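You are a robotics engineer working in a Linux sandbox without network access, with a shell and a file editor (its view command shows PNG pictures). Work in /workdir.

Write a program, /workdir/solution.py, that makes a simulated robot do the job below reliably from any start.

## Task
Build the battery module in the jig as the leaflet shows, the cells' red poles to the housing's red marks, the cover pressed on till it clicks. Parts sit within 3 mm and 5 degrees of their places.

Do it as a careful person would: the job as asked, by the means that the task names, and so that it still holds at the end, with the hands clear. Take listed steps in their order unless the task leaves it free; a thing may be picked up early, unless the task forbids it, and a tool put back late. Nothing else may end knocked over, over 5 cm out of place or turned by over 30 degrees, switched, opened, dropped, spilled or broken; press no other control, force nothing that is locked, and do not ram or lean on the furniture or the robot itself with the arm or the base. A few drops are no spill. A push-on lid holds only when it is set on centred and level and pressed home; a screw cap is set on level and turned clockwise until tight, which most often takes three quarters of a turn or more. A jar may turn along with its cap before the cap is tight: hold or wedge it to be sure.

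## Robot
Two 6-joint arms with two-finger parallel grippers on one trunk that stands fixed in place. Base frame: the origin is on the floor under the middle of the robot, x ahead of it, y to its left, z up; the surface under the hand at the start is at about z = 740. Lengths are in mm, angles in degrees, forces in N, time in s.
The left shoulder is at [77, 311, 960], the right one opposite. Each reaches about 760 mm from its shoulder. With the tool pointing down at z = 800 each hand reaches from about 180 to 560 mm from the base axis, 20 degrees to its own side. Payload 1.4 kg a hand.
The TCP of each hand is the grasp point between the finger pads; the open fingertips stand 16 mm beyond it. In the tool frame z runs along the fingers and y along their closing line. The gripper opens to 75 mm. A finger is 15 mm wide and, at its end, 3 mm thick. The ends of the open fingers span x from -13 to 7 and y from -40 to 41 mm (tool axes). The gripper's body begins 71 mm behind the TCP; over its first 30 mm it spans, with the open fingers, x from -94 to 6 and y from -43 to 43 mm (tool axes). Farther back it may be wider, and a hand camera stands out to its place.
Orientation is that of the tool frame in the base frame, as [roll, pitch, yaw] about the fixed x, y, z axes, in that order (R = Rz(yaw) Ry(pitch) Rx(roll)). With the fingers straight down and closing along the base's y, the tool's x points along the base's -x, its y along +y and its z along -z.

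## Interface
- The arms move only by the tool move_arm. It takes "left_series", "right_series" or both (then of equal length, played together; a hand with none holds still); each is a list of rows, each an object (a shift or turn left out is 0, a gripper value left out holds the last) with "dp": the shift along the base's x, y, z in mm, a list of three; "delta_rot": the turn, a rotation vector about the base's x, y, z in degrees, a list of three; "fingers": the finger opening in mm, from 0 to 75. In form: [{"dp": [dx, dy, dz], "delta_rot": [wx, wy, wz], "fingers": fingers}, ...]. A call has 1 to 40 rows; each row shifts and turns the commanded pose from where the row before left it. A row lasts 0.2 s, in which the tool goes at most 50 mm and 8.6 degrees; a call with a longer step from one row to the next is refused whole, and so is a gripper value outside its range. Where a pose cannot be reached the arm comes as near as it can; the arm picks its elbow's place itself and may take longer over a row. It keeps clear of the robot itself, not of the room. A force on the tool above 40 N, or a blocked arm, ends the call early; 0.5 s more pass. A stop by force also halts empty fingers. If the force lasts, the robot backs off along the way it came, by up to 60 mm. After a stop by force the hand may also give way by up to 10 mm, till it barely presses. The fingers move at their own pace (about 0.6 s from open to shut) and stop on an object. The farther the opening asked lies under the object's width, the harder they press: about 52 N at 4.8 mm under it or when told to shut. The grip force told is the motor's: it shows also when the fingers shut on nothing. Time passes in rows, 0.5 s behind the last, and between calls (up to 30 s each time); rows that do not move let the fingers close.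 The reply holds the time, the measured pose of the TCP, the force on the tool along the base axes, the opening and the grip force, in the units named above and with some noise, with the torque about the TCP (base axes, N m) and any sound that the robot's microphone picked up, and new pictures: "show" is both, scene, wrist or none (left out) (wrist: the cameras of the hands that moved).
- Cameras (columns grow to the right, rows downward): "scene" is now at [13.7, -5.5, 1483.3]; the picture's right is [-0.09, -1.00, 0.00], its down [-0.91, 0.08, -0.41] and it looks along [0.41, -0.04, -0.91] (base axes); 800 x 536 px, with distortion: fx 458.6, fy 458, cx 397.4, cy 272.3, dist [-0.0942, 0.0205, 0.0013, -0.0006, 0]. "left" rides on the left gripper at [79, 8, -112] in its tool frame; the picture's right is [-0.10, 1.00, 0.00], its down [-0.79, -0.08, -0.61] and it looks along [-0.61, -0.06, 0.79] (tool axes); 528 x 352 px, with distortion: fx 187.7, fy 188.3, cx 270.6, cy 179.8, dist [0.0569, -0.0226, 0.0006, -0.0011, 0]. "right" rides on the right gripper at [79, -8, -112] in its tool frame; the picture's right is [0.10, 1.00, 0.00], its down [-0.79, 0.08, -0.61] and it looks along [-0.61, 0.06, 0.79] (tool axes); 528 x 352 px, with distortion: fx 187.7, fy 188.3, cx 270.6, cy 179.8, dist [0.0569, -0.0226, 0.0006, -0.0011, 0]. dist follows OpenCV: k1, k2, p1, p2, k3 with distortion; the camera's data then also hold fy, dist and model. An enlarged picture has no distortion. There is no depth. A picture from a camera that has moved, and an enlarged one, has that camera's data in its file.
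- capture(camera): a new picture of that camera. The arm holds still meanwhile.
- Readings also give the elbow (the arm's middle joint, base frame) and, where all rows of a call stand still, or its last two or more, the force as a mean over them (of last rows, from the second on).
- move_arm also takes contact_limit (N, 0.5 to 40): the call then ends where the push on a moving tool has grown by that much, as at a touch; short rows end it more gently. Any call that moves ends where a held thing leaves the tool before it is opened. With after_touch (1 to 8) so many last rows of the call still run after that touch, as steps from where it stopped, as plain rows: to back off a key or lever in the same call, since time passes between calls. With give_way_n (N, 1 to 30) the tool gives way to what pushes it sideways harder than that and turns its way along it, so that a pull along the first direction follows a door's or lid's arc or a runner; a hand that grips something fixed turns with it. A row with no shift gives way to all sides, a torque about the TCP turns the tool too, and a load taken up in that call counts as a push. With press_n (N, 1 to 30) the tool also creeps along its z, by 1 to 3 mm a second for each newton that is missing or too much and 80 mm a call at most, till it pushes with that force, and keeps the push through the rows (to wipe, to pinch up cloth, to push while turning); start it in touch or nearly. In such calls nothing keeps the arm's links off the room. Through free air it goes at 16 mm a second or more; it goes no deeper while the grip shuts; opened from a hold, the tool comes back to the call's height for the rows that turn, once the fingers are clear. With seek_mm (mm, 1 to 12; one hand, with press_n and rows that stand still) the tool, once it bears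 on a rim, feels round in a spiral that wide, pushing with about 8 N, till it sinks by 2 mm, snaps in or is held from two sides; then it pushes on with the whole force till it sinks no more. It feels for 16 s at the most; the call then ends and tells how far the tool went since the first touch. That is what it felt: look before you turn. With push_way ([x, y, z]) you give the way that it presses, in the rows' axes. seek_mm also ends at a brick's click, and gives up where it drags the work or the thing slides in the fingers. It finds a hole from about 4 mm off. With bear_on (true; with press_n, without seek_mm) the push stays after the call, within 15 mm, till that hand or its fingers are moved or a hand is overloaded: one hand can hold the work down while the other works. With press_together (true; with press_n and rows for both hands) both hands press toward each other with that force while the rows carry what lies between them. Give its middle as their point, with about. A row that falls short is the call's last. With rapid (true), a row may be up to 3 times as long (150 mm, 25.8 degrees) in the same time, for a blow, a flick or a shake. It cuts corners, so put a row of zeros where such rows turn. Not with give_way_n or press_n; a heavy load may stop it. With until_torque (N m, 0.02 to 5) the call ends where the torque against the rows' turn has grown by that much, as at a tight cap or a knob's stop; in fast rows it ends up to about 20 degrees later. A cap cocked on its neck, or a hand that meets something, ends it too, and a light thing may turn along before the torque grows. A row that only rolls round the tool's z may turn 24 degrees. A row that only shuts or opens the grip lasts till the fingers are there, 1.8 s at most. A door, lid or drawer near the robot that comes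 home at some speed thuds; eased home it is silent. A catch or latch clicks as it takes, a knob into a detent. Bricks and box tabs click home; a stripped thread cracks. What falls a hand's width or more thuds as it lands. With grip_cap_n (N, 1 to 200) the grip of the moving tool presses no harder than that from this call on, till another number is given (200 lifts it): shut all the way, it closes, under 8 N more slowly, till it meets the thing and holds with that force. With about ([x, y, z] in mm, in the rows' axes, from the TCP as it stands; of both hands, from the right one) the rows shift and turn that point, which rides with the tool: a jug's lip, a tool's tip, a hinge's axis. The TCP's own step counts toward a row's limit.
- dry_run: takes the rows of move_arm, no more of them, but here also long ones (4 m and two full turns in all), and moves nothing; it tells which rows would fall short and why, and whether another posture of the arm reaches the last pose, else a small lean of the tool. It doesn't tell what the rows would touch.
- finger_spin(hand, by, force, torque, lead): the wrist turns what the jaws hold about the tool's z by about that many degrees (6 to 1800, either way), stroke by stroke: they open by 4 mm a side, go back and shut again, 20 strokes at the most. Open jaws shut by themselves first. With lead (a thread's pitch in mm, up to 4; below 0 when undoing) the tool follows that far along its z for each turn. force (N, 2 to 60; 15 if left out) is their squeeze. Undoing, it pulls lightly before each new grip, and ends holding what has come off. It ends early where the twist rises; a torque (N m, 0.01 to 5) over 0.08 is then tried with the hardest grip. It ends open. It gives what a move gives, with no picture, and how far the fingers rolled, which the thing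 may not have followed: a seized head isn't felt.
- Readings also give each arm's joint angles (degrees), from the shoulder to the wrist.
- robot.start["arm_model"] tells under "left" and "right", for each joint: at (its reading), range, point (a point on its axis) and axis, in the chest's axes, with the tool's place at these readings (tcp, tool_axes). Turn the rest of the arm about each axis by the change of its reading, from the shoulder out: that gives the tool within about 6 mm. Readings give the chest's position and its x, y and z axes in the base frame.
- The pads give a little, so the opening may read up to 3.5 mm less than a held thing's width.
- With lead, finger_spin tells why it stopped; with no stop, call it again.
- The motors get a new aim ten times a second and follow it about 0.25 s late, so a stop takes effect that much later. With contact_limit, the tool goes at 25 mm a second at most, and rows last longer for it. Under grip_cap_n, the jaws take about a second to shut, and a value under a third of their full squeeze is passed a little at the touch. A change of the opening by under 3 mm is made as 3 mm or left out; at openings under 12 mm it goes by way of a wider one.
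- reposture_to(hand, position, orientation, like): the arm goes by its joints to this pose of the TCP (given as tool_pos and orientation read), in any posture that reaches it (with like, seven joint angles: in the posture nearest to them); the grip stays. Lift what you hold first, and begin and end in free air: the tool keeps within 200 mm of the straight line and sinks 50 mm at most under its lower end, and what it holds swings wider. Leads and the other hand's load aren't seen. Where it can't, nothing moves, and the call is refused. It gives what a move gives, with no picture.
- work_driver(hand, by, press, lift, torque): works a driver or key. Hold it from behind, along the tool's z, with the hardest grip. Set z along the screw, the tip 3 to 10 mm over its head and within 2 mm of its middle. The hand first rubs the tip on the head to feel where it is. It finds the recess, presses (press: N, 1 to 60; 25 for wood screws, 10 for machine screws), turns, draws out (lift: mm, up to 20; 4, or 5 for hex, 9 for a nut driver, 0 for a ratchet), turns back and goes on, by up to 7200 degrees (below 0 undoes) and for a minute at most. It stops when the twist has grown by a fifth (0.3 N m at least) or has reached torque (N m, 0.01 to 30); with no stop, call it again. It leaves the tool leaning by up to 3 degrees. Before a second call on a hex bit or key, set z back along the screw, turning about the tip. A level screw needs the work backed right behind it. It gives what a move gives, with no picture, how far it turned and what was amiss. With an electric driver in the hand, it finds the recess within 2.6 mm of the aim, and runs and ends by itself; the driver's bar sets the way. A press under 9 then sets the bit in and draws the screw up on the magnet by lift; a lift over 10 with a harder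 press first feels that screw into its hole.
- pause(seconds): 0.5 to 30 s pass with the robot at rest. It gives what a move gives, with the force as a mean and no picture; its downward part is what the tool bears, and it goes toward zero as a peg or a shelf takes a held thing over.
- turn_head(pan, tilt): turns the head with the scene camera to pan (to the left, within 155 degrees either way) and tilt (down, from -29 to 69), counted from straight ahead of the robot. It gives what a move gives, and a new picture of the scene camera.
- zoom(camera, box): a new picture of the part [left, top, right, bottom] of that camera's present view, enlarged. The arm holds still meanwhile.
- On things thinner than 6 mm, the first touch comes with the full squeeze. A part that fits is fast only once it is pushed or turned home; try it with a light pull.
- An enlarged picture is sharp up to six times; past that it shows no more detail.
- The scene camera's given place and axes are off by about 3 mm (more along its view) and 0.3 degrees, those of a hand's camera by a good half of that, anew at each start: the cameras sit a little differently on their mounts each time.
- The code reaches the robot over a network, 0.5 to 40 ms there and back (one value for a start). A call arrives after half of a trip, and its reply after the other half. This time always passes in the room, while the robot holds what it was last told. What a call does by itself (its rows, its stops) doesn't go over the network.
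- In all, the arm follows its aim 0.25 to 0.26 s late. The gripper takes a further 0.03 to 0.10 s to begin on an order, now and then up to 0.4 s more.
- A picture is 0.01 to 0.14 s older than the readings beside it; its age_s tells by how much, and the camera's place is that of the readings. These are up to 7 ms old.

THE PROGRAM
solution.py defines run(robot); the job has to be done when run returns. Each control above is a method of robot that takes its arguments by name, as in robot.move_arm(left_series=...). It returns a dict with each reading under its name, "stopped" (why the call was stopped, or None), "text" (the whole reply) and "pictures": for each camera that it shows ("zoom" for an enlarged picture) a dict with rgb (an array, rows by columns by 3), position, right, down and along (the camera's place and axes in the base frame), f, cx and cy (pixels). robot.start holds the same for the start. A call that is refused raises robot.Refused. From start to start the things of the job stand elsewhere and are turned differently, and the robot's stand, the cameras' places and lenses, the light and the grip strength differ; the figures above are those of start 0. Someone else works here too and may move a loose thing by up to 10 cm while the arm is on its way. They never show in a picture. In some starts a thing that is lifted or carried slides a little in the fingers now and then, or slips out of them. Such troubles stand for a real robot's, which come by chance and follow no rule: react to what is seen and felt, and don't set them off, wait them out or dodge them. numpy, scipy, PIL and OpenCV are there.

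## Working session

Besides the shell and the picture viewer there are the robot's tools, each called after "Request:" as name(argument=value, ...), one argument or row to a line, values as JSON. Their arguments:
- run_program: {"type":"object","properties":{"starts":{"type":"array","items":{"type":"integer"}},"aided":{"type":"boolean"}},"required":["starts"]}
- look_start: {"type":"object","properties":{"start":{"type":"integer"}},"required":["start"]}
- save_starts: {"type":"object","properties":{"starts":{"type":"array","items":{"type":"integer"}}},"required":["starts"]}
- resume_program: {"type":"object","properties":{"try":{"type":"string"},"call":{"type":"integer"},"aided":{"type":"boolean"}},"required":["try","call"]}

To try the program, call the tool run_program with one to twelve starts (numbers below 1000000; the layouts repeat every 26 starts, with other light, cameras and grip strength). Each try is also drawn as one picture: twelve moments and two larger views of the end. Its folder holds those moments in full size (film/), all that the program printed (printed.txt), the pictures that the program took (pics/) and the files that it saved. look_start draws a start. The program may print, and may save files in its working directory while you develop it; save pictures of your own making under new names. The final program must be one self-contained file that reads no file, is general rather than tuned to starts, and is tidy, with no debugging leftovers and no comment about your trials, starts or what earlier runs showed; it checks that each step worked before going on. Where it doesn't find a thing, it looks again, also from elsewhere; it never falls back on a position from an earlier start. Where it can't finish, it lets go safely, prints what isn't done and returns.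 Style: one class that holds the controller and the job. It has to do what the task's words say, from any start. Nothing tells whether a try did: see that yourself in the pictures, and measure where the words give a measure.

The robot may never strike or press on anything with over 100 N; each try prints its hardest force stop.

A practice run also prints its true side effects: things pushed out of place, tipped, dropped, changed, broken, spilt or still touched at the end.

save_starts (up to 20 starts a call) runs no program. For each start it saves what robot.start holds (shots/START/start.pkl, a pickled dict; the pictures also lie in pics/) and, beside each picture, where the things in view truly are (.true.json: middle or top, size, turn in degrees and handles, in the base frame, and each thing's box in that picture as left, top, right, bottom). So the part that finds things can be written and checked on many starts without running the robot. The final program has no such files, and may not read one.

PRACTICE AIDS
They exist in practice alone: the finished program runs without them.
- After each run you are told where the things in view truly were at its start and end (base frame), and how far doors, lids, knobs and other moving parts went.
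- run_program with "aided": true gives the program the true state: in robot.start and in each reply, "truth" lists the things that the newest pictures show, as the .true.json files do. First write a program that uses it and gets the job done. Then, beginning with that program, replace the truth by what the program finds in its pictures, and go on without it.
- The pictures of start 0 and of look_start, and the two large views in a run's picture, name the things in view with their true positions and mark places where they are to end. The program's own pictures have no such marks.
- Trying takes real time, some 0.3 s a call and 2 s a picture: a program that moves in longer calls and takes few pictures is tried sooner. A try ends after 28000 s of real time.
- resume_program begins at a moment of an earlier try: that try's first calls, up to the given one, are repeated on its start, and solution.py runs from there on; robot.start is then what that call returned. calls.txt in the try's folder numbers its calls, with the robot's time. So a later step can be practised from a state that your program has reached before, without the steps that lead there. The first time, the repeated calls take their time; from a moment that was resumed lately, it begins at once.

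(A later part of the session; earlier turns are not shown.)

```bash
cd /workdir && cat src/c_vision.py
```

```text
# ------------------------------------------------------------------ fitting models to pictures

AMBIENT, LIGHT = 0.62, np.array([-0.18, 0.0, 0.36])


def vivid(rgb):
    """Colours with their hue stressed over their brightness, which shade changes."""
    return 2 * rgb - rgb.mean(-1, keepdims=True)


def view_of(picture, camera, distance):
    """An enlarged (undistorted) picture of things at some distance, with the body that stands for its camera."""
    rgb = cv2.GaussianBlur(picture["rgb"].astype(np.float32), (0, 0), 0.8)
    mat = widened(~widened(~colour_mask(rgb, "green"), 3), 25) | (camera.name == "scene")
    return Record(rgb=rgb, vivid=vivid(rgb), mat=mat, camera=camera, f=picture["f"], scale=picture["f"] / distance,
                  centre=np.array([picture["cx"], picture["cy"]]) - 0.5, size=np.array(rgb.shape[1::-1]), slopes={})


def camera_pose(picture):
    pose = np.eye(4)
    axes = np.array([picture["right"], picture["down"], picture["along"]], float).T
    pose[:3, :3] = Rotation.from_matrix(axes).as_matrix()
    pose[:3, 3] = picture["position"]
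    return pose


def to_camera(view, body):
    return inverse(world(view.camera)) @ world(body)


def project(view, points):
    return view.f * points[..., :2] / np.maximum(points[..., 2:], 1.0) + view.centre


def rays_through(view, pixels):
    return np.c_[(pixels - view.centre) / view.f, np.ones(len(pixels))]


def hit_solid(part, origin, rays):
    """Where rays enter a solid (inf where they miss it), and the surface's normal there."""
    slope = rays @ part.planes[:, :3].T + 1e-12
    crossing = -(part.planes[:, :3] @ origin + part.planes[:, 3]) / slope
    entries = np.where(slope < 0, crossing, -np.inf)
    enter, leave = entries.max(1), np.where(slope > 0, crossing, np.inf).min(1)
    normal = part.planes[entries.argmax(1), :3]
    for x, y, radius in part.holes:
        start, flat = origin[:2] - (x, y), rays[:, :2]
        a, b = (flat ** 2).sum(1) + 1e-12, flat @ start
        root = np.sqrt(np.maximum(b * b - a * (start @ start - radius ** 2), 0))
        inside = np.abs(enter * a + b) < root
        enter = np.where(inside, (root - b) / a, enter)
        normal[inside] = -UP
    return np.where((enter < leave) & (enter > 0), enter, np.inf), normal


def render(view, scene, pixels):
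    """The depth and the colour that the models give at these pixels; nan where it isn't known."""
    rays = rays_through(view, pixels)
    camera = world(view.camera)
    depth = np.full(len(rays), np.inf)
    on_mat = (unit(rays) @ camera[2, :3] < -0.2) & view.mat.T[tuple(np.clip(pixels, 0, view.size - 1).astype(int).T)]
    colour = np.where(on_mat[:, None], MAT, np.nan)
    u, v = pixels.T.copy()
    for body in scene:
        pose = to_camera(view, body)
        corners = project(view, apply(pose, body.model.points))
        low = np.minimum.reduceat(corners, body.model.first)
        high = np.maximum.reduceat(corners, body.model.first)
        origin, light = inverse(pose)[:3, 3], LIGHT @ world(body)[:3, :3]
        for k in np.flatnonzero((high > 0).all(1) & (low < view.size).all(1)):
            near = np.flatnonzero((u > low[k, 0]) & (u < high[k, 0]) & (v > low[k, 1]) & (v < high[k, 1]))
            if len(near):
                part = body.model.solids[k]
                distance, normal = hit_solid(part, origin, rays[near] @ pose[:3, :3])
                front = distance < depth[near]
                depth[near[front]] = distance[front]
                colour[near[front]] = np.outer(np.maximum(AMBIENT + normal[front] @ light, 0.5), part.colour)
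    return depth, colour


def edge_points(view, body, spacing):
    """Points spaced along a body's outlines and sharp creases: places, directions, edges, and which are outlines."""
    model, pose = body.model, to_camera(view, body)
    ends = model.points[model.edges]
    facing = np.einsum("nij,nj->ni", model.sides, inverse(pose)[:3, 3] - ends[:, 0]) > 0
    sharp = (model.sides[:, 0] * model.sides[:, 1]).sum(1) < 0.35
    pixels = project(view, apply(pose, ends))
    shown = (pixels.max(1) > 0).all(1) & (pixels.min(1) < view.size).all(1)
    chosen = np.flatnonzero(shown & ((facing.sum(1) == 1) | (facing.all(1) & sharp)))
    length = np.minimum(np.linalg.norm(pixels[chosen, 1] - pixels[chosen, 0], axis=1), 1500)
    reach = np.r_[0, np.cumsum(np.minimum(length, np.sqrt(60 * length)))]
    marks = np.arange(spacing / 2, reach[-1], spacing)
    index = np.searchsorted(reach, marks) - 1
    share = 0.06 + 0.88 * (marks - reach[index]) / (reach[index + 1] - reach[index])
    edge = chosen[index]
    along = ends[edge, 1] - ends[edge, 0]
    return ends[edge, 0] + share[:, None] * along, unit(along), edge, ~facing[edge].all(1)


def sample_edges(view, bodies, scene, spacing=5.0):
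    """The edge points of these bodies that ought to show, each with the colour step expected across it."""
    found = [edge_points(view, body, spacing) for body in bodies]
    local, along, edge, outline = (np.concatenate(column) for column in zip(*found))
    owner = np.repeat(np.arange(len(bodies)), [len(f[0]) for f in found])
    points = place_samples(view, bodies, owner, local)
    pixel = project(view, points)
    tangent = unit(project(view, place_samples(view, bodies, owner, local + 0.1 * along)) - pixel)
    normal = tangent[:, ::-1] * (1, -1)
    keep = np.flatnonzero((pixel > 4).all(1) & (pixel < view.size - 5).all(1) & (points[:, 2] > 20))
    probes = pixel[keep, None] + np.array([-2.0, -0.2, 0.2, 2.0])[:, None] * normal[keep, None]
    depth, colour = render(view, scene, probes.reshape(-1, 2))
    depth, colour = depth.reshape(-1, 4), vivid(colour).reshape(-1, 4, 3)
    own, wide = colour[:, 2] - colour[:, 1], colour[:, 3] - colour[:, 0]
    contrast = np.linalg.norm(wide, axis=1)
    good = ((depth[:, 1:3].max(1) > points[keep, 2] - 0.4) & (contrast > 14)
            & (np.linalg.norm(own - wide, axis=1) < 0.55 * contrast))
    keep = keep[good]
    _, group, count = np.unique(owner[keep] * 100000 + edge[keep], return_inverse=True, return_counts=True)
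    noise = np.hypot(0.35, 0.1 * view.f / points[keep, 2])
    clear = np.flatnonzero(outline[keep] & (contrast[good] > 45))
    clear = clear[np.unique(pixel[keep[clear]] // 4, axis=0, return_index=True)[1]]
    return Record(view=view, bodies=bodies, owner=owner[keep], local=local[keep], edge=edge[keep], pixel=pixel[keep],
                  normal=normal[keep], step=wide[good], noise=noise, clear=clear,
                  weight=np.minimum(1, 4 / count[group]) * np.minimum(1, contrast[good] / 60))


def place_samples(view, bodies, owner, local):
    poses = np.array([to_camera(view, body) for body in bodies])[owner]
    return np.einsum("nij,nj->ni", poses[:, :3, :3], local) + poses[:, :3, 3]


def match_edges(samples, reach):
    """Looks across each edge point for the three likeliest colour steps; sets their offsets in pixels."""
    samples.offsets = np.full((len(samples.pixel), 3), np.inf)
    if not len(samples.pixel):
        return
    steps = np.arange(-int(reach) - 2, int(reach) + 3)
    line = samples.pixel[:, None] + steps[:, None] * samples.normal[:, None]
    aside = samples.normal[:, None, ::-1] * (1, -1)
    profile = np.mean([cv2.remap(samples.view.vivid, (line + k * aside).astype(np.float32), None, cv2.INTER_LINEAR,
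                                 borderMode=cv2.BORDER_REPLICATE) for k in (-1.2, 0, 1.2)], axis=0)
    slope = (profile[:, 2:] - profile[:, :-2]) / 2
    rise = np.einsum("nkc,nc->nk", slope, unit(samples.step))
    before, here, after = rise[:, :-2], rise[:, 1:-1], rise[:, 2:]
    least = np.maximum(1.5, 0.04 * np.linalg.norm(samples.step, axis=1))[:, None]
    peak = (here > before) & (here >= after) & (here > least) & (here > 0.7 * np.linalg.norm(slope[:, 1:-1], axis=2))
    strength = np.where(peak, here, 0)
    peak &= strength > 0.45 * strength.max(1, keepdims=True)
    offset = steps[2:-2] + 0.5 * (after - before) / np.maximum(2 * here - before - after, 1e-6)
    samples.offsets = np.take_along_axis(np.where(peak, offset, np.inf), np.argsort(-strength, axis=1)[:, :3], 1)


def colour_slopes(view, scale, margin):
    """The directions in which the colour changes, in the picture made smaller by scale, with a blank margin."""
    if (scale, margin) not in view.slopes:
        small = cv2.resize(view.vivid, None, fx=1 / scale, fy=1 / scale, interpolation=cv2.INTER_AREA)
        small = cv2.GaussianBlur(small, (0, 0), 0.7)
        slope = np.concatenate([np.gradient(small, axis=1), np.gradient(small, axis=0)], axis=2)
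        slope /= np.sqrt((slope ** 2).sum(2, keepdims=True) + 64)
        view.slopes[scale, margin] = np.pad(slope, ((margin, margin), (margin, margin), (0, 0)))
    return view.slopes[scale, margin]


def best_shift(samples, reach, turns=(0,)):
    """Slides and turns all edge points over the picture; gives the best score and where they then lie."""
    if len(samples.pixel) < 10:
        return 0.0, samples.pixel
    extent = np.ptp(samples.pixel, axis=0).max()
    scale = max(1, round(min(reach / 12, extent / 45)))
    span = int(reach / scale) + 1
    margin = span + 30
    slope = colour_slopes(samples.view, scale, margin)
    some = slice(None, None, len(samples.pixel) // 300 + 1)
    weight = np.minimum(1, np.linalg.norm(samples.step[some], axis=1) / 60)
    middle, best = samples.pixel.mean(0), (0.0, samples.pixel)
    for turn in turns:
        spin = at(yaw=turn)[:2, :2].T
        pixel = (samples.pixel - middle) @ spin + middle
        wanted = (samples.normal[some] @ spin)[:, :, None] * unit(samples.step[some])[:, None]
        corner = np.round((pixel[some] + 0.5) / scale - 0.5).astype(int) + margin - span
        corner = np.clip(corner, 0, np.array(slope.shape[1::-1]) - 2 * span - 1)
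        score = np.zeros((2 * span + 1, 2 * span + 1), np.float32)
        for (u, v), want, share in zip(corner, wanted.reshape(-1, 6).astype(np.float32), weight / weight.sum()):
            score += share * np.maximum(slope[v:v + 2 * span + 1, u:u + 2 * span + 1] @ want, 0) ** 3
        if score.max() > best[0]:
            v, u = np.unravel_index(score.argmax(), score.shape)
            best = (float(score.max()), pixel + (np.array([u, v]) - span) * scale)
    return best


def misfit(samples):
    """Each edge point in the camera's frame, and how far off the nearest matched step lies, in pixels."""
    points = place_samples(samples.view, samples.bodies, samples.owner, samples.local)
    gaps = samples.offsets - ((project(samples.view, points) - samples.pixel) * samples.normal).sum(1)[:, None]
    return points, np.clip(gaps[np.arange(len(gaps)), np.abs(gaps).argmin(1)], -1e4, 1e4)


def sensitivity(samples, points, bodies):
    """How the edge points move across their edges when each body is shifted or turned in its own frame."""
    view = samples.view
    pull = np.c_[samples.normal, -(samples.normal * points[:, :2]).sum(1) / points[:, 2]] * view.f / points[:, 2:]
    columns = []
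    for body in bodies:
        sign = np.array([int(rides_on(b, body)) - int(rides_on(view.camera, body)) for b in samples.bodies])
        pose = to_camera(view, body)
        way = pull @ pose[:3, :3] * sign[samples.owner, None]
        columns += [way, np.radians(np.cross(apply(inverse(pose), points), way))]
    return np.hstack(columns)


def loose(body, shift, turn, mean=None):
    """Marks a body's pose as unknown: it lies about this far from mean (1 value, or 3 along the parent's axes)."""
    spread = np.r_[np.broadcast_to(shift, 3), np.broadcast_to(turn, 3)]
    scaled = np.kron(np.eye(2), body.pose[:3, :3]) / spread[:, None]
    return Record(body=body, mean=body.pose.copy() if mean is None else mean, firmness=scaled.T @ scaled)


def adjust(sample_sets, unknowns, slacks):
    """Robust Gauss-Newton steps on the unknown poses; a slack is the misfit in pixels still taken in."""
    for slack in slacks:
        matrix, vector = np.zeros((6 * len(unknowns),) * 2), np.zeros(6 * len(unknowns))
        for k, unknown in enumerate(unknowns):
            own = slice(6 * k, 6 * k + 6)
            matrix[own, own] = unknown.firmness
            vector[own] = unknown.firmness @ twist_of(inverse(unknown.body.pose) @ unknown.mean)
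        for samples in sample_sets:
            points, gap = misfit(samples)
            rows = sensitivity(samples, points, [u.body for u in unknowns])
            noise = np.hypot(samples.noise, slack / 3)
            weight = samples.weight * np.maximum(0, 1 - (gap / (3.5 * noise)) ** 2) ** 2 / noise ** 2
            matrix += rows.T @ (rows * weight[:, None])
            vector += rows.T @ (gap * weight)
        covariance = np.linalg.inv(matrix)
        for k, (unknown, step) in enumerate(zip(unknowns, (covariance @ vector).reshape(-1, 6))):
            unknown.body.pose = unknown.body.pose @ pose_of(step[:3], step[3:])
            unknown.covariance = covariance[6 * k:6 * k + 6, 6 * k:6 * k + 6]


def snap(view, bodies, scene, unknowns, reach, turns=(0,)):
    """Coarse fit: moves the unknown poses so that the bodies lie where they match the picture best."""
    samples = sample_edges(view, bodies, scene)
    score, pixel = best_shift(samples, reach, turns)
    samples.offsets = ((pixel - samples.pixel) * samples.normal).sum(1)[:, None]
    samples.weight = samples.weight * (reach / 3) ** 2
    adjust([samples], unknowns, [3 * reach] * 3)
    return score


def refine(views, bodies, scene, unknowns, reaches=(12, 6, 3)):
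    """Fine fit. Notes on each body, for each view, how many of its edge points ought to show and how many did."""
    for reach in reaches:
        sample_sets = [sample_edges(view, bodies, scene) for view in views]
        for samples in sample_sets:
            match_edges(samples, reach)
        adjust(sample_sets, unknowns, reach * np.array([1.2, 0.8, 0.5, 0.35]))
    counts = []
    for samples in sample_sets:
        found = samples.clear[(np.abs(misfit(samples)[1]) < 4 * samples.noise)[samples.clear]]
        counts.append([np.bincount(samples.owner[chosen], minlength=len(bodies)) for chosen in (samples.clear, found)])
    for body, count in zip(bodies, np.transpose(counts)):
        body.shown, body.found = count
    return sample_sets


def support(bodies, view=slice(None)):
    """The share of the bodies' edge points that the last fine fit found; a handful of points count for little."""
    return sum(body.found[view].sum() for body in bodies) / (4 + sum(body.shown[view].sum() for body in bodies))


def absent(bodies, least):
    """Whether a view of the last fine fit ought to show these bodies well, and shows less than this share."""
    return any(shown > 40 and support(bodies, k) < least for k, shown in enumerate(sum(body.shown for body in bodies)))


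def refit(views, bodies, scene, unknowns, judged, options, reach):
    """A fine fit. Where the judged bodies then match poorly, the last unknown is searched for within reach mm
    of each of these other poses. A farther pose has to match clearly better."""
    start, sought = [unknown.body.pose for unknown in unknowns], unknowns[-1]

    def begin_at(poses, mean):
        for unknown, pose in zip(unknowns, poses):
            unknown.body.pose = pose
        sought.mean = mean

    def outcome(score):
        return score, [unknown.body.pose for unknown in unknowns], sought.mean

    refine(views, bodies, scene, unknowns, (12, 6, 4))
    outcomes, guesses = [outcome(support(judged))], []
    if outcomes[0][0] < 0.75 and sum(body.shown[0] for body in judged) > 20:
        for option in options:
            begin_at(start[:-1] + [option], option)
            guesses.append(outcome(snap(views[0], judged, scene, [sought], reach * views[0].scale, (-4, 0, 4))))
    for _, poses, mean in sorted(guesses, key=lambda guess: -guess[0])[:3]:
        begin_at(poses, mean)
        refine(views, bodies, scene, unknowns, (20, 12, 6, 4) if reach > 10 else (12, 6, 4))
        far = np.linalg.norm(difference(sought.body.pose, start[-1])) / reach
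        chance = 5 / (1 + sum(body.shown.sum() for body in judged))
        outcomes.append(outcome(support(judged) - chance - min(0.2, 0.04 + 0.06 * far)))
        if support(judged) > 0.75:
            break
    begin_at(*max(outcomes, key=lambda option: option[0])[1:])
    refine(views, bodies, scene, unknowns, (3,))


# ------------------------------------------------------------------ finding things on the bench

def colour_mask(rgb, name):
    """Where a picture has this kind of colour."""
    r, g, b = np.moveaxis(rgb, -1, 0)
    neutral = (r > 0.72 * g - 4) & (r < 1.35 * g + 4) & (b > 0.6 * g) & (b < 1.35 * g + 4)
    return {"blue": (b > 1.5 * r + 10) & (b > 1.15 * g),
            "green": (g > 1.3 * r + 10) & (g > 1.1 * b),
            "red": (r > 1.5 * g + 10) & (r > 1.5 * b),
            "yellow": (r > 0.75 * g) & (g > 0.7 * r) & (g > 1.8 * b + 20),
            "pale": neutral & (g > 110),
            "slate": neutral & (g > 50) & (g < 115),
            "black": neutral & (g < 55)}[name]


def widened(mask, width):
    return cv2.dilate(mask.astype(np.uint8), np.ones((int(width) | 1,) * 2, np.uint8)) > 0


def levelled(view):
    """A view's picture, scaled so that the mat has its usual brightness."""
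    mat = view.rgb[colour_mask(view.rgb, "green"), 1]
    return view.rgb * (130 / np.median(mat) if len(mat) else 1)


def seeds(view, things, limbs, colour, width):
    """Pixels amid patches of a colour, about width mm wide, that known things or the robot's limbs don't explain."""
    rgb, size = levelled(view)[::2, ::2], width * view.scale
    green = ~widened(~colour_mask(rgb, "green"), 3)
    if not green.any():
        return []
    mat = cv2.fillConvexPoly(np.zeros(green.shape, np.uint8), cv2.convexHull(np.argwhere(green)[:, ::-1]), 1)
    mask = colour_mask(rgb, colour) & ~widened(mat == 0, 5)
    if colour in ("pale", "slate", "black"):
        mask &= ~widened(~widened(green, 62 * view.scale), 62 * view.scale)
    pixels, known, hidden = 2.0 * np.c_[columns, rows], np.zeros_like(mask), np.zeros_like(mask)
    known[rows, columns] = colour_mask(render(view, things, pixels)[1], colour)
    hidden[rows, columns] = np.isfinite(render(view, limbs, pixels)[0])
    mask &= ~widened(known, 3) & ~widened(hidden, 21)
    density = cv2.GaussianBlur(mask.astype(np.float32), (0, 0), size / 6)
    found = []
    while density.max() > 0.2 and len(found) < 16:
        row, column = np.unravel_index(density.argmax(), density.shape)
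        found.append((2.0 * column, 2.0 * row))
        cv2.circle(density, (int(column), int(row)), int(0.4 * size) + 2, 0, -1)
    return found


def middle_of(body):
    points = body.model.points
    return apply(world(body), (points.min(0) + points.max(0)) / 2)


def corners_of(body):
    return apply(world(body), body.model.points)


def clearance(points, bodies, enough=15.0):
    """About how far these points keep from the bodies, up to enough."""
    gap = enough
    for body in bodies:
        local, corners = apply(inverse(world(body)), points), body.model.points
        local = local[((local > corners.min(0) - gap) & (local < corners.max(0) + gap)).all(1)]
        if len(local):
            gap = min(gap, *((local @ part.planes[:, :3].T + part.planes[:, 3]).max(1).min()
                             for part in body.model.solids))
    return gap


def set_down(body, eye, height):
    """Slides a body along the line of sight from eye till it rests at this height."""
    sight = middle_of(body) - eye
    body.pose = at(*sight * (height - corners_of(body)[:, 2].min()) / sight[2]) @ body.pose


def settle(body, eye, bearers):
    """Slides a body along the line of sight from eye onto the first surface that would bear it."""
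    for height in BENCH_Z + np.array([87, 15, 8, 0]):
        set_down(body, eye, height)
        footing = ring(*middle_of(body)[:2], 5, height - 4.5, 8)
        if clearance(footing, bearers) < 0:
            return


def point_at(view, pixel, height):
    """Where the line of sight through a pixel comes down to this height."""
    camera = world(view.camera)
    ray = camera[:3, :3] @ rays_through(view, np.array([pixel]))[0]
    return camera[:3, 3] + ray * (height - camera[2, 3]) / min(ray[2], -0.1)


def alike(seen, expected):
    """Where colours are the same but for some light or shade."""
    ratio = np.log((seen + 20) / (expected + 20))
    light = ratio.mean(1)
    return (np.abs(light) < 0.45) & (np.linalg.norm(ratio - light[:, None], axis=1) < 0.3)


def resemblance(view, body, scene):
    """The share of a body's area that shows its colours, leaving out where its background would look the same."""
    corners = project(view, apply(to_camera(view, body), body.model.points))
    grid = np.stack(np.meshgrid(*np.linspace(corners.min(0), corners.max(0), 40).T), axis=2).astype(np.float32)
    seen = cv2.remap(levelled(view), grid, None, cv2.INTER_NEAREST, borderValue=(np.nan,) * 3).reshape(-1, 3)
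    (depth, colour), (far, behind) = (render(view, bodies, grid.reshape(-1, 2)) for bodies in ([body], scene))
    own, matches = (depth < far) & np.isfinite(colour[:, 0]), alike(seen, colour)
    hits = (own & matches & ~alike(seen, behind)).sum()
    return hits / (hits + (own & ~matches).sum() + 20)


def fit_near(view, name, spot, turns, scene, bearers):
    """The best fit of a thing that covers a spot in the picture, starting from each of the given orientations."""
    eye, reach = world(view.camera)[:3, 3], view.scale * (8 + 0.3 * np.ptp(MODELS[name].points, axis=0).max())
    tries = []
    for turn in turns:
        body = body_of(name, MODELS[name], turn)
        body.pose = at(*spot - middle_of(body)) @ body.pose
        set_down(body, eye, BENCH_Z + 16 * bool(bearers))
        tries.append((best_shift(sample_edges(view, [body], scene + [body]), reach)[0], body))
    best = [body for _, body in sorted(tries, key=lambda t: -t[0])[:4 + len(turns) // 24]]
    for body in best:
        snap(view, [body], scene + [body], [loose(body, (50, 50, 0.1), (0.1, 0.1, 5))], reach, (-5, 0, 5))
        for reaches in ((16, 9), (6, 3)):
            settle(body, eye, bearers)
            refine([view], [body], scene + [body], [resting(body, 9, 15)], reaches)
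        body.score = support([body]) * resemblance(view, body, scene)
    return max(best, key=lambda body: body.score)


def resting(body, shift, turn, height=0.1):
    """Marks as unknown the pose of a thing that rests on something. One that has fallen over may lie askew."""
    if upright(body.pose):
        return loose(body, (shift, shift, height), (0.02, 0.02, turn), at(*body.pose[:3, 3], yaw_of(body.pose)))
    return loose(body, (shift, shift, height), (0.4 * turn, 0.4 * turn, turn))
```

```bash
cd /workdir && cat src/a_geom.py src/b_models.py; cat mk.py; cat dev/hook.py; cat dev/lib.py; cat n.sh
```

```text
"""Builds the four-cell battery module in its jig.

The arms' readings are too coarse for these fits, so every grasp and every insertion is steered by
pictures: solid models of the parts are fitted to the edges that the cameras show.
Lengths are in mm and angles in degrees; a pose is a 4 x 4 matrix.
"""
import re
from itertools import product
from types import SimpleNamespace as Record

import cv2
import numpy as np
from scipy.spatial import ConvexHull
from scipy.spatial.transform import Rotation

BENCH_Z = 740.0
UP = np.array([0.0, 0.0, 1.0])


# ---------------------------------------------------------------------------------------- poses

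def unit(v):
    return v / np.maximum(np.linalg.norm(v, axis=-1, keepdims=True), 1e-9)


def pose_of(shift=(0, 0, 0), turn=(0, 0, 0)):
    pose = np.eye(4)
    pose[:3, :3] = Rotation.from_rotvec(np.array(turn, float), degrees=True).as_matrix()
    pose[:3, 3] = shift
    return pose


def at(x=0.0, y=0.0, z=0.0, yaw=0.0):
    return pose_of((x, y, z), (0, 0, yaw))


def inverse(pose):
    return np.linalg.inv(pose)


def apply(pose, points):
    return np.asarray(points, float) @ pose[:3, :3].T + pose[:3, 3]


def turn_of(pose):
    return Rotation.from_matrix(pose[:3, :3]).as_rotvec(degrees=True)


def twist_of(pose):
    return np.r_[pose[:3, 3], turn_of(pose)]


def yaw_of(pose):
    return np.degrees(np.arctan2(-pose[0, 1], pose[1, 1]))


def upright(pose):
    return pose[2, 2] > 0.9


def wrap(angle, period=360.0):
    return (angle + period / 2) % period - period / 2


def difference(goal, pose):
    """The shift and the turn, along the base's axes, that take pose to goal."""
    return np.r_[goal[:3, 3] - pose[:3, 3], turn_of(goal @ inverse(pose))]


def moved(pose, step):
    out = pose_of(turn=step[3:]) @ pose
    out[:3, 3] = pose[:3, 3] + step[:3]
    return out


def tool_pose(position, yaw=0.0, tilt=0.0):
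    """Fingers down, tilted about their closing line so that they point away from the hand's camera."""
    return at(*position, yaw) @ pose_of(turn=(0, 180 - tilt, 0))


# --------------------------------------------------------------------------------- solid models

def solid(points, colour, holes=()):
    """A convex solid, with upright round holes (x, y, radius). Without a colour it only hides things."""
    points = np.array(points, float)
    hull = ConvexHull(points)
    normals = hull.equations[:, :3]
    edges, sides = [], []
    for i, (corners, others) in enumerate(zip(hull.simplices, hull.neighbors)):
        for k, j in enumerate(others):
            if i < j and normals[i] @ normals[j] < 0.9999:
                edges.append(np.delete(corners, k))
                sides.append((normals[i], normals[j]))
    top, bottom = points[:, 2].max(), points[:, 2].min()
    for (x, y, radius), (z, sign) in product(holes, ((top, 1), (bottom, -1))):
        rim = ring(x, y, radius, z, 40)
        for k, corner in enumerate(rim):
            edges.append((len(points) + k, len(points) + (k + 1) % len(rim)))
            sides.append((sign * UP, unit((x, y, z) - corner)))
        points = np.vstack([points, rim])
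    return Record(points=points, edges=np.array(edges), sides=np.array(sides), holes=holes,
                  planes=np.unique(hull.equations.round(5), axis=0),
                  colour=np.array(colour if colour else [np.nan] * 3, float))


def ring(x, y, radius, z, corners=20):
    angle = np.arange(corners) * 2 * np.pi / corners
    return np.c_[x + radius * np.cos(angle), y + radius * np.sin(angle), np.full(corners, z)]


def post(x, y, profile, colour):
    """An upright round solid; the profile lists (radius, z)."""
    return solid(np.vstack([ring(x, y, radius, z) for radius, z in profile]), colour)


def block(xs, ys, zs, colour, bevel=0.0, holes=()):
    """A box between the given limits; a single number stands for minus and plus that much."""
    limits = np.array([sorted(v) if np.ndim(v) else (-v, v) for v in (xs, ys, zs)], float)
    corners = np.array(list(product(*limits)))
    if bevel:
        inward = np.sign(limits.mean(1) - corners) * bevel
        corners = np.vstack([corners + inward * (1 - axis) for axis in np.eye(3)])
    return solid(corners, colour, holes)


def around(middle, half):
    return middle - half, middle + half


def model_of(solids):
    first = np.cumsum([0] + [len(s.points) for s in solids])
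    return Record(solids=solids, first=first[:-1], points=np.vstack([s.points for s in solids]),
                  edges=np.vstack([s.edges + n for s, n in zip(solids, first)]),
                  sides=np.vstack([s.sides for s in solids]))


def body_of(name, model=None, pose=None, parent=None):
    """A model, or a bare frame, whose pose is counted from its parent's."""
    return Record(identity=object(), name=name, model=model, pose=np.eye(4) if pose is None else pose, parent=parent)


def world(body):
    return np.eye(4) if body is None else world(body.parent) @ body.pose


def attach(body, parent):
    """Lets a body ride on another from now on, or on none, without moving it."""
    body.pose, body.parent = inverse(world(parent)) @ world(body), parent


def rides_on(body, carrier):
    return body is not None and (body is carrier or rides_on(body.parent, carrier))


# ------------------------------------------------------------------------- the things of the job
# A part's origin lies in the middle of its underside, a plate's in the middle of its top face.
# x runs from the module's front (the side with the marks) to its back, y along the row of cells.

MAT, METAL, DARK, BLACK = (52, 106, 80), (165, 165, 168), (58, 60, 64), (36, 36, 36)
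RED, YELLOW, WHITE, BLUE = (185, 38, 38), (205, 190, 20), (205, 205, 195), (32, 92, 175)
GREY, ORANGE, COPPER, GREEN = (172, 176, 180), (225, 108, 28), (130, 62, 28), (38, 104, 62)
GOLD, BEIGE, SLATE, STEEL = (180, 145, 65), (222, 217, 183), (92, 95, 99), (190, 190, 192)
PITCH, POLE_X, PIN_Y, RACK_PITCH = 27.0, 17.0, 36.0, 45.0
CELL_YS = PITCH * np.array([1.5, 0.5, -0.5, -1.5])
RACK_SLOTS = [at(y=k * RACK_PITCH) for k in (-1, 0, 1)]
SIGNS = (-1, 1)


def plate(half_x, half_y, colour):
    solids = [block(half_x, half_y, (-8, 0), colour, 1.6)]
    for i, j in product(SIGNS, SIGNS):
        x, y = i * (half_x - 8), j * (half_y - 8)
        solids += [post(x, y, [(3.5, 0), (3.5, 0.7), (2.7, 1.5)], (150, 150, 148)),
                   post(x, y, [(1.7, 1.5), (1.7, 1.6)], BLACK)]
    return solids


def jig_solids():
    solids = plate(58, 88, METAL) + [block((-54.7, -44), 34.85, (0, 0.1), YELLOW)]
    for i, j in product(SIGNS, SIGNS):
        solids += [block((i * 18.6, i * 40.3), (j * 59.1, j * 66.4), (0, 11.8), DARK, 1),
                   block((i * 33, i * 40.3), (j * 45, j * 59.1), (0, 11.8), DARK, 1)]
    return solids


def housing_solids():
    solids = [block(28, 52, (0, 4), (22, 22, 24))]
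    end_wall = ((58, 0), (58, 100.3), (55, 101.5), (52, 100.3), (52, 0))
    side_wall = ((32, 0), (32, 43.6), (28.8, 43.6), (27.7, 42.4), (27.7, 0))
    for s in SIGNS:
        solids += [solid([(x, s * y, z) for x in (-27.4, 27.4) for y, z in end_wall], DARK),
                   solid([(s * x, y, z) for y in (-58, 58) for x, z in side_wall], DARK)]
    solids += [block(28, around(k * PITCH, 1.4), (4, 15.5), BLACK) for k in (-1, 0, 1)]
    solids += [block((-32.2, -32), around(y, 5.1), around(31.2, 1.15), (255, 255, 255)) for y in CELL_YS]
    for y in CELL_YS[::2]:
        solids += [block((-32.1, -32), around(y, 8.1), around(31.2, 8.1), (225, 50, 50)),
                   block((-32.2, -32), around(y, 1.15), around(31.2, 5.1), (255, 255, 255))]
    return solids


def rack_solids():
    return plate(40, 70, METAL) + [block(22, around(k * RACK_PITCH + s * 5.25, 3), (0, 14.2), BLACK, 1.3)
                                   for k in (-1, 0, 1) for s in SIGNS]


def separator_solids(y=0.0):
    return [block(26.8, around(y, 1.8), (0, 57.8), BEIGE)]


def tray_solids():
    return plate(52, 115, SLATE) + [block(around(22.2, 5.5), around(48.75, 38.5), (0, 7), None)]


def cell_solids():
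    solids = [block(27.1, 11, (0, 71.6), BLUE, 0.55), block(26, 10.1, (70, 71.65), (150, 150, 153)),
              post(0, 0, [(4, 71), (4, 71.8)], (120, 120, 115))]
    for x, colour in ((-POLE_X, RED), (POLE_X, BLACK)):
        solids += [block(around(x, 6), 6, (70, 74.4), colour, 0.6),
                   post(x, 0, [(3.5, 73.4), (3.5, 83.6), (2.2, 85)], STEEL)]
    return solids


def frame_solids():
    webs = np.r_[51, (CELL_YS[:, None] + (6.9, -6.9)).ravel(), -51].reshape(-1, 2)
    solids = [block(10.1, 51, (0, 2.9), WHITE)] + [block(23.9, ys, (0, 2.9), WHITE) for ys in webs]
    for s in SIGNS:
        solids += [block((s * 23.9, s * 28), 51, (0, 2.9), WHITE), block((s * 25.1, s * 28), 51, (2.1, 12), WHITE, 0.8),
                   post(0, s * PIN_Y, [(2, 2.9), (2, 8.9), (0.3, 10.6)], WHITE)]
    return solids


def board_solids():
    solids = [block(7.7, 42, (0, 1.2), GREEN, holes=[(0, s * PIN_Y, 2.7) for s in SIGNS]),
              block(6.5, (5, 27), (1.2, 13.3), (225, 225, 225), 0.9), block(4, (7, 25), (13.3, 13.4), BLACK),
              block(4.5, (-12.5, -3.5), (1.2, 2.4), BLACK)]
    return solids + [block(around(s * 4, 1.4), around(-17 - 3.6 * k, 0.9), (1.2, 2), GOLD if k % 2 else BLACK)
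                     for s in SIGNS for k in range(4)]


def bar_solids():
    return [block(6.7, 20.4, (0, 2.7), COPPER, holes=[(0, s * PITCH / 2, 4.3) for s in SIGNS]),
            block(6.8, 5.5, (2.9, 18), ORANGE, 2)]


def pillar_solids(colour):
    return [post(0, 0, [(6.8, 0), (6.8, 31.5), (5, 33.3)], colour), post(0, 0, [(4, 33.3), (4, 33.6)], GOLD),
            post(0, 0, [(2, 33.3), (2, 33.7)], BLACK)]


def cover_solids():
    holes = [(-POLE_X, y, 9.1) for y in CELL_YS[[0, 3]]]
    solids = [block(32, 61.5, (58, 61), GREY, holes=holes), block(around(4.1, 10), 23, (61, 74), GREY, 1.9),
              block((-32.1, -32), (-10.1, 46), (11.75, 47.8), (225, 232, 225)),
              solid([(x, y, z) for x in (-32.2, -32) for y, z in ((-46.7, 18.3), (-21.6, 18.3), (-34.2, 41.4))], BLACK)]
    for s, hole, colour in zip((1, -1), holes, (RED, BLACK)):
        solids += [block((s * 29, s * 32), 61.5, (0, 58), GREY), block(29, (s * 58.5, s * 61.5), (47.7, 58), GREY),
                   solid(np.vstack([ring(*hole[:2], 12.6, z) for z in (61, 61.1)]), colour, [hole])]
    return solids + [block(around(4.1 + 3.5 * k, 0.9), 18, (74, 74.1), BLACK) for k in (-1.5, -0.5, 0.5, 1.5)]


def finger_solids(side):
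    """A finger in the tool's frame, from sections: z, least and greatest x, inner and outer y."""
    sections = [(14.6, -6, 6.1, 0, 2.4), (-15.6, -28, 9.2, -0.1, 5.6), (-30, -34.7, 8.6, -0.4, 11.7),
                (-52, -59.3, 8, 1.9, 22.3), (-75, -94, 8, 1.9, 25)]
    return [solid([(x, side * y, z) for z, *limits in sections[k:k + 2] for x in limits[:2] for y in limits[2:]],
                  (45, 45, 45) if k < 3 else None) for k in range(4)]


def palm_solids():
    """The gripper's body, the wrist, the camera's bracket and the camera."""
    return [block((-94, 6), 45, (-101, -71), None), post(-44, 0, [(38, -200), (38, -101)], None),
            block((-10, 75), 15, (-140, -118), None), block((72, 108), 24, (-142, -108), None)]


MODELS = {name: model_of(solids) for name, solids in {
    "jig": jig_solids(), "housing": housing_solids(), "full jig": jig_solids() + housing_solids(),
    "rack": rack_solids(), "tray": tray_solids(), "cell": cell_solids(),
    "full rack": sum((separator_solids(k * RACK_PITCH) for k in (-1, 0, 1)), rack_solids()),
    "separator": separator_solids(), "frame": frame_solids(), "board": board_solids(),
    "bar": bar_solids(), "red pillar": pillar_solids(RED), "black pillar": pillar_solids(BLACK),
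    "cover": cover_solids(), "finger +": finger_solids(1), "finger -": finger_solids(-1), "palm": palm_solids(),
    "link": [block(42, 42, (-40, 300), None)],
}.items()}
"""mk.py final | dev [until=label] [from=RUN_START:label] [keep=0]"""
import sys,glob,base64,zlib,re
sys.path.insert(0,'/workdir/dev')
from sheet import rundir
src='\n\n'.join(open(f).read() for f in sorted(glob.glob('/workdir/src/[a-f]_*.py')))
if sys.argv[1]!='final':
    o=dict(a.split('=') for a in sys.argv[2:]); res=''
    if 'from' in o:
        r,l=o['from'].split(':'); res=base64.b64encode(zlib.compress(open(rundir(r)+'/state_%s.pkl'%l.replace(' ',''),'rb').read())).decode()
        print(rundir(r),[x for x in open(rundir(r)+'/log.txt') if x.startswith('== '+l)])
    src+=open('/workdir/dev/hook.py').read()+'UNTIL=%r\nKEEP=%s\nRESUME=%r\n'%(o.get('until'),o.get('keep',1),res)
    if 'extra' in o: src+=open(o['extra']).read()
compile(src,'s','exec'); open('/workdir/solution.py','w').write(src)
import os; os.system('python /workdir/dev/lint.py /workdir/solution.py')


# ======================================================================== DEV HOOKS
import pickle, time, os, traceback, sys, io
np.set_printoptions(precision=1,suppress=True,linewidth=220)
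_refine=refine; _N=[0]; _S=[None]
def _draw(s):
    im=np.clip(s.view.rgb,0,255); im=(255*(im/255)**.75).astype(np.uint8)
    p,g=misfit(s); px=project(s.view,p)
    for (u,v),ok in zip(px,np.abs(g)<4*s.noise): cv2.circle(im,(int(u*16),int(v*16)),14,(0,255,255) if ok else (255,0,255),-1,cv2.LINE_AA,4)
    if s.view.camera.name!='scene': im=im[::-1,::-1]
    else: im=im[:,130:670]
    return cv2.resize(im,(int(im.shape[1]*354/im.shape[0]),354),interpolation=cv2.INTER_AREA)
class _P(pickle.Pickler):
    def persistent_id(s,o):
        if type(o) is Record:
            for k,m in MODELS.items():
                if o is m: return k
class _U(pickle.Unpickler):
    def persistent_load(s,k): return MODELS[k]
def _dumps(o):
    f=io.BytesIO(); _P(f).dump(o); return f.getvalue()
def refine(*a):
    _S[0]=_refine(*a); return _S[0]
_print=print
def log(*a):
    with open('log.txt','a') as f: _print(*a,file=f)
def print(*a):
    log(*a)
    if not str(a[0]).startswith(' '): _print(*a)
_TN={'cell':'prismatic cell','separator':'cell separator','frame':'pole frame','board':'sense board','bar':'bus bar','red pillar':'red terminal pillar','black pillar':'black terminal pillar','cover':'vented cover'}
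class _R:
    def __init__(s,r,n): s.r=r; s.n=n; s.start=r.start; s.Refused=r.Refused; s.pics=[]; s.truth=r.start.get('truth')
    def __getattr__(s,k):
        def f(**kw):
            s.n+=1; r=getattr(s.r,k)(**kw)
            if r.get('truth'): s.truth=r['truth']
            if k=='zoom':
                p=r['pictures']['zoom']; s.pics.append({**p,'kw':kw,'truth':r.get('truth'),'rgb':cv2.imencode('.jpg',p['rgb'],[1,95,cv2.IMWRITE_JPEG_SAMPLING_FACTOR,cv2.IMWRITE_JPEG_SAMPLING_FACTOR_444])[1]})
            if k=='move_arm':
                h='left' if 'left_series' in kw else 'right'
                extra=[l for l in r['text'].split('\n') if l and not l.startswith(('left_','right_','left joints','right joints','clock','chest','head','truth'))]
                log('     c%d'%s.n,sys._getframe(3).f_code.co_name,sys._getframe(4).f_code.co_name,h[0],len(kw[h+'_series']),np.array(r[h+'_tool_pos']),'F',np.array(r[h+'_ft_force']),'w',r[h+'_width'],r[h+'_grip_force'],r['stopped'] or '',*[e[:200] for e in extra])
            return r
        return f
def _vs_truth(b,truth):
    if isinstance(truth,dict): truth=truth.get('things')
    c=[t for t in truth or [] if t['name']==_TN.get(b.name) and 'centre' in t]
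    if not c: return ''
    t=min(c,key=lambda t:np.linalg.norm(middle_of(b)-t['centre']))
    return 'T%s'%np.r_[middle_of(b)-t['centre'],wrap(yaw_of(world(b))-t.get('yaw',0)-90,KINDS[b.name].period),t.get('tilt',0)].round(0)
def _sup(b): return '%s:%.2f/%d'%(b.name[:4].strip()+('*' if b.parent and b.parent.name=='tool' else ''),support([b]),b.shown.sum())
class Dev(ModuleBuilder):
    def __init__(s,robot):
        if RESUME: s.robot=robot; s.reply=robot.start
        else: super().__init__(robot)
    def send(s,arm,aims,fingers=None):
        try: super().send(arm,aims,fingers)
        finally:
            with open('moves.pkl','ab') as f: pickle.dump(dict(n=s.robot.n,side=arm.side,aims=aims,read=arm.read,F=s.reply[arm.side+'_ft_force'],T=s.reply[arm.side+'_torque'],q=s.reply[arm.side+'_joint angles'],who=[sys._getframe(k).f_code.co_name for k in (1,2,3)],clock=s.reply['clock']),f)
    def _state(s):
        d={k:v for k,v in vars(s).items() if k not in('robot','reply')}; d['n']=s.robot.n
        d['lenses']={k:{**v,'rgb':np.zeros(v['rgb'].shape[:2]+(0,))} for k,v in s.lenses.items()}
        return d
    def _save(s,what,before):
        _N[0]+=1; os.makedirs('v',exist_ok=True)
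        if KEEP: pickle.dump((what,before,s.robot.pics),open('v/%d.pkl'%_N[0],'wb'))
        if _S[0]:
            im=np.ascontiguousarray(np.hstack([_draw(x) for x in _S[0]])); cv2.putText(im,str(_N[0]),(3,15),0,.5,(255,255,0))
            cv2.imwrite('v/%d.jpg'%_N[0],im[...,::-1])
        return '      #%d'%_N[0]
    def look(s,arm,point,doubt,target=None,from_head=False):
        before=_dumps((s._state(),(arm,point,doubt,target,from_head))); keep=s.robot.pics; s.robot.pics=[]; part=arm.held or target
        t0,p0,c0=arm.tool.pose,part and part.pose,time.process_time()
        seen=super().look(arm,point,doubt,target,from_head); c0=time.process_time()-c0
        log(s._save('look',before),'d%d'%doubt,'' if seen else 'UNSEEN',*[_sup(b) for b in seen if b is not part and b.shown.sum()>15],_sup(part) if part else '','|',
            *['%s%s'%(n,d) for n,d in [('tool',difference(arm.tool.pose,t0))]+([('part',difference(part.pose,p0))] if part else []) if np.abs(d).max()>.7],_vs_truth(part,s.robot.truth) if part else '','%.1fs'%c0 if c0>2 else '')
        s.robot.pics=keep+s.robot.pics if s._stock else []
        return seen
    _stock=False
    def examine(s,name,camera,spot):
        c0=time.process_time(); b=super().examine(name,camera,spot)
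        log('      examine',name,camera.name,np.round(spot[:2]),_sup(b),'%.2f'%b.score,twist_of(b.pose),'%.1fs'%(time.process_time()-c0)); return b
    def take_stock(s):
        s.park(*s.arms.values()); before=_dumps((s._state(),())); s.robot.pics=[]; Dev._stock=True
        try: super().take_stock()
        finally:
            Dev._stock=False; _S[0]=None; log(s._save('take_stock',before),'stock',len(s.robot.pics),'pictures')
        truth=[t for p in s.robot.pics for t in ((p['truth'].get('things') if isinstance(p['truth'],dict) else p['truth']) or [])]
        for b in s.things:
            if not b.parent or b.name=='separator': log('   has',b.name,twist_of(world(b)),_sup(b) if hasattr(b,'shown') else '',_vs_truth(b,truth))
        if any(map(s.missing,KINDS)): print('MISSING',*filter(s.missing,KINDS))
    def get_ready(s):
        if RESUME:
            import base64,zlib
            d=_U(io.BytesIO(zlib.decompress(base64.b64decode(RESUME)))).load(); s.robot.n=d.pop('n'); vars(s).update(d)
        else: super().get_ready()
    def choose(s,step):
        if step.label==UNTIL: raise KeyboardInterrupt
        c0=time.process_time(); before=_dumps((s._state(),(step,))); part,grip,spot=super().choose(step); s.robot.pics=[]; _S[0]=None
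        log(s._save('choose',before),'choose',twist_of(world(part)),grip.side,'merit %.1f'%s.grip_merit(part,world(part),grip),'q',joints_of(grip.side,world(part)@grip.pose),'' if spot is None else 'FERRY %s'%twist_of(spot),'%.1fs'%(time.process_time()-c0))
        return part,grip,spot
    def do_step(s,step):
        if step.label in s.placed: return True
        a=s.arms['right']; p=a.parked; s.send(a,[a.aim]); a.parked=p
        open('state_%s.pkl'%step.label.replace(' ',''),'wb').write(_dumps(s._state()))
        log('==',step.label,'call',s.robot.n,'t',int(time.time()-_T0)); Dev.label=step.label
        return super().do_step(step)
_T0=time.time()
def run(robot):
    d=Dev(_R(robot,0))
    try: d.build()
    except KeyboardInterrupt: d.park(*d.arms.values())
    except Exception: print(traceback.format_exc()[-900:])
    log('real',time.time()-_T0)
import sys,pickle,json,os,time,glob
sys.path.insert(0,'/workdir/dev'); sys.path.insert(0,'/workdir')
for f in sorted(glob.glob('/workdir/src/[a-e]_*.py')): exec(compile(open(f).read(),f,'exec'))
from sheet import load,rundir
from tile import tile
np.set_printoptions(precision=2,suppress=True,linewidth=200)
def draw(s,scale=1):
    im=cv2.resize(np.clip(s.view.rgb,0,255).astype(np.uint8),None,fx=scale,fy=scale,interpolation=cv2.INTER_CUBIC)
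    p,g=misfit(s); px=(project(s.view,p)+.5)*scale-.5
    for (u,v),ok in zip(px,np.abs(g)<4*s.noise): cv2.circle(im,(int(u*16),int(v*16)),16,(0,255,255) if ok else (255,0,255),-1,cv2.LINE_AA,4)
    return im
def redraw(v,b,sc,scale=1):
    s=sample_edges(v,b,sc); match_edges(s,3); return draw(s,scale)
def pic(run,n):
    f=glob.glob(rundir(run)+'/pics/%03d_*.png'%n)[0]; j=json.load(open(f[:-3]+'json')); j=j.get('camera',j) if isinstance(j.get('camera'),dict) else j
    return dict(j,rgb=cv2.imread(f)[...,::-1])
def hview(run,n):
    p=pic(run,n); return view_of(p,body_of("scene",None,camera_pose(p)),880)
class _U(pickle.Unpickler):
    def persistent_load(s,k): return MODELS[k]
def fit(run,n):
    vs,b,sc,u=_U(open(rundir(run)+'/v/%d.pkl'%n,'rb')).load()
    for v in vs: v.rgb=cv2.imdecode(v.rgb,1).astype(np.float32)
    for v in vs: v.vivid=vivid(v.rgb); v.scale=v.f/(880 if v.camera.name=='scene' else 170)
    for v in vs: v.mat=widened(~widened(~colour_mask(v.rgb, "green"), 3), 25) | (v.camera.name == "scene")
    return vs,b,sc,u
def state(run,l): return _U(open(rundir(run)+'/state_%s.pkl'%l,'rb')).load()
# ---- replay of saved calls (new hook)
_f='/workdir/src/f_job.py'; exec(compile(open(_f).read(),_f,'exec'))
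import io
class Mock:
    Refused=KeyError
    def __init__(s,pics): s.pics=list(pics); s.used=[]
    def zoom(s,camera,box):
        c=[p for p in s.pics if p['kw']['camera']==camera]
        p=min(c,key=lambda p:np.abs(np.array(p['kw']['box'])-box).sum()); s.used.append(p)
        return {'pictures':{'zoom':{**p,'rgb':cv2.imdecode(p['rgb'],1)}}}
def replay(run,n):
    what,before,pics=pickle.load(open(rundir(run)+'/v/%d.pkl'%n,'rb'))
    d,args=_U(io.BytesIO(before)).load(); b=ModuleBuilder.__new__(ModuleBuilder); vars(b).update(d); b.robot=Mock(pics)
    return b,what,args
def builder(run,label):
    b=ModuleBuilder.__new__(ModuleBuilder); vars(b).update(state(run,label)); return b
_refine0=refine; LAST=[None]
def refine(*a):
    LAST[0]=_refine0(*a); return LAST[0]
def sup(b): return '%s:%.2f/%d'%(b.name[:4].strip()+('*' if b.parent and b.parent.name=='tool' else ''),support([b]),b.shown.sum())
#!/bin/bash
# n.sh RUN from to [grep -v] : one line per look+action, without bystanders' supports
W=300 ./m.sh "$1" "$2" "$3" "$4" | sed -E 's/ [a-z]+:[0-9.]+\/[0-9]+( [a-z]+:[0-9.]+\/[0-9]+)* ([a-z]+\*?:[0-9.]+\/[0-9]+ \|)/ \2/' | python3 -c "
import sys,re
out=''
for l in sys.stdin:
    l=l.strip()
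    def small(m):
        v=[float(x) for x in m[2].split()]
        return '' if max(map(abs,v))<${TH:-1.6} else m[1]+'['+' '.join('%d'%round(x) for x in v)+'] '
    l=re.sub(r'(tool|part)\[([^\]]*)\] ?',small,l).replace('| ','')
    out+=(' ' if re.match('(lower|approach|bring|placed)',l) else '\n')+re.sub(r'^(l|a|b)(ower|pproach|ring) ',r'\1',l)
print(re.sub(r' over \S+','',out))"
```

```bash
cd /workdir && ls; ls runs 2>/dev/null | tail -12; cat dev/ed.py; cat dev/t11.py; cat l.sh m.sh
```

```text
dev
l.sh
m.sh
mk.py
n.sh
pics
runs
shots
solution.py
src
src_v1
start0
tile.py
v.py
026_start7
026_start9
027_start7
028_start7
029_start11
029_start3
029_start4
029_start5
029_start6
029_start7
029_start8
029_start9
def sub(f,*pairs):
    import glob
    f=glob.glob('/workdir/src/'+f+'_*.py')[0] if len(f)==1 else f
    s=open(f).read()
    for a,b in zip(pairs[::2],pairs[1::2]):
        assert a in s,a
        s=s.replace(a,b)
    open(f,'w').write(s)
def between(f,a,b,new):
    import glob
    f=glob.glob('/workdir/src/'+f+'_*.py')[0] if len(f)==1 else f
    s=open(f).read(); i=s.index(a); j=s.index(b,i+1) if b else len(s)
    open(f,'w').write(s[:i]+new+s[j:])
from sv import *
for run in RUNS:
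    b=ModuleBuilder.__new__(ModuleBuilder); vars(b).update(pickle.load(open('sv_%s.pkl'%run,'rb'))); out=[]; t=time.time()
    for step in STEPS:
        for _ in range(4):
            part,grip,spot=b.choose(step); m=b.grip_merit(part,world(part),grip)
            tool=world(part)@grip.pose
            if spot is None: break
            out.append('(%s %s%d t%.0f m%.0f)'%(step.label[:3],grip.side[0],grip.width,np.degrees(np.arccos(-tool[2,2]))*-np.sign(tool[2,0]),m)); attach(part,None); part.pose=spot
        out.append('%s:%.0f'%(step.label[:2],m))
        attach(part,None); part.pose=b.place_of(step); b.accept(part,step)
    print(run,*out,'t%.0f'%np.degrees(np.arccos(-tool[2,2])),'%ds'%(time.time()-t))
#!/bin/bash
# l.sh RUN 'from' 'to' [grep -v pattern]
d=$(python -c "import sys;sys.path.insert(0,'/workdir/dev');from sheet import rundir;print(rundir('$1'))")
sed -n "/== $2/,/== ${3:-zzz}/p" $d/log.txt | grep -Ev "${4:-^\$}" | sed -E 's/ +/ /g; s/\[ /[/g; s/\. /  /g; s/ +/ /g; s/ follow//' | cut -c1-${W:-200}
#!/bin/bash
# m.sh RUN from to : compact log
W=${W:-260} ./l.sh "$1" "$2" "$3" "^ +c[0-9]${4:+|$4}" | sed -E 's/(full|tray):[0-9.]+\/[0-9]+ //g; s/ look//; s/0\.([0-9][0-9])\//\1\//g; s/ strain \[([^ ]+ [^ ]+ [^ ]+).*/ s \1/'
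```

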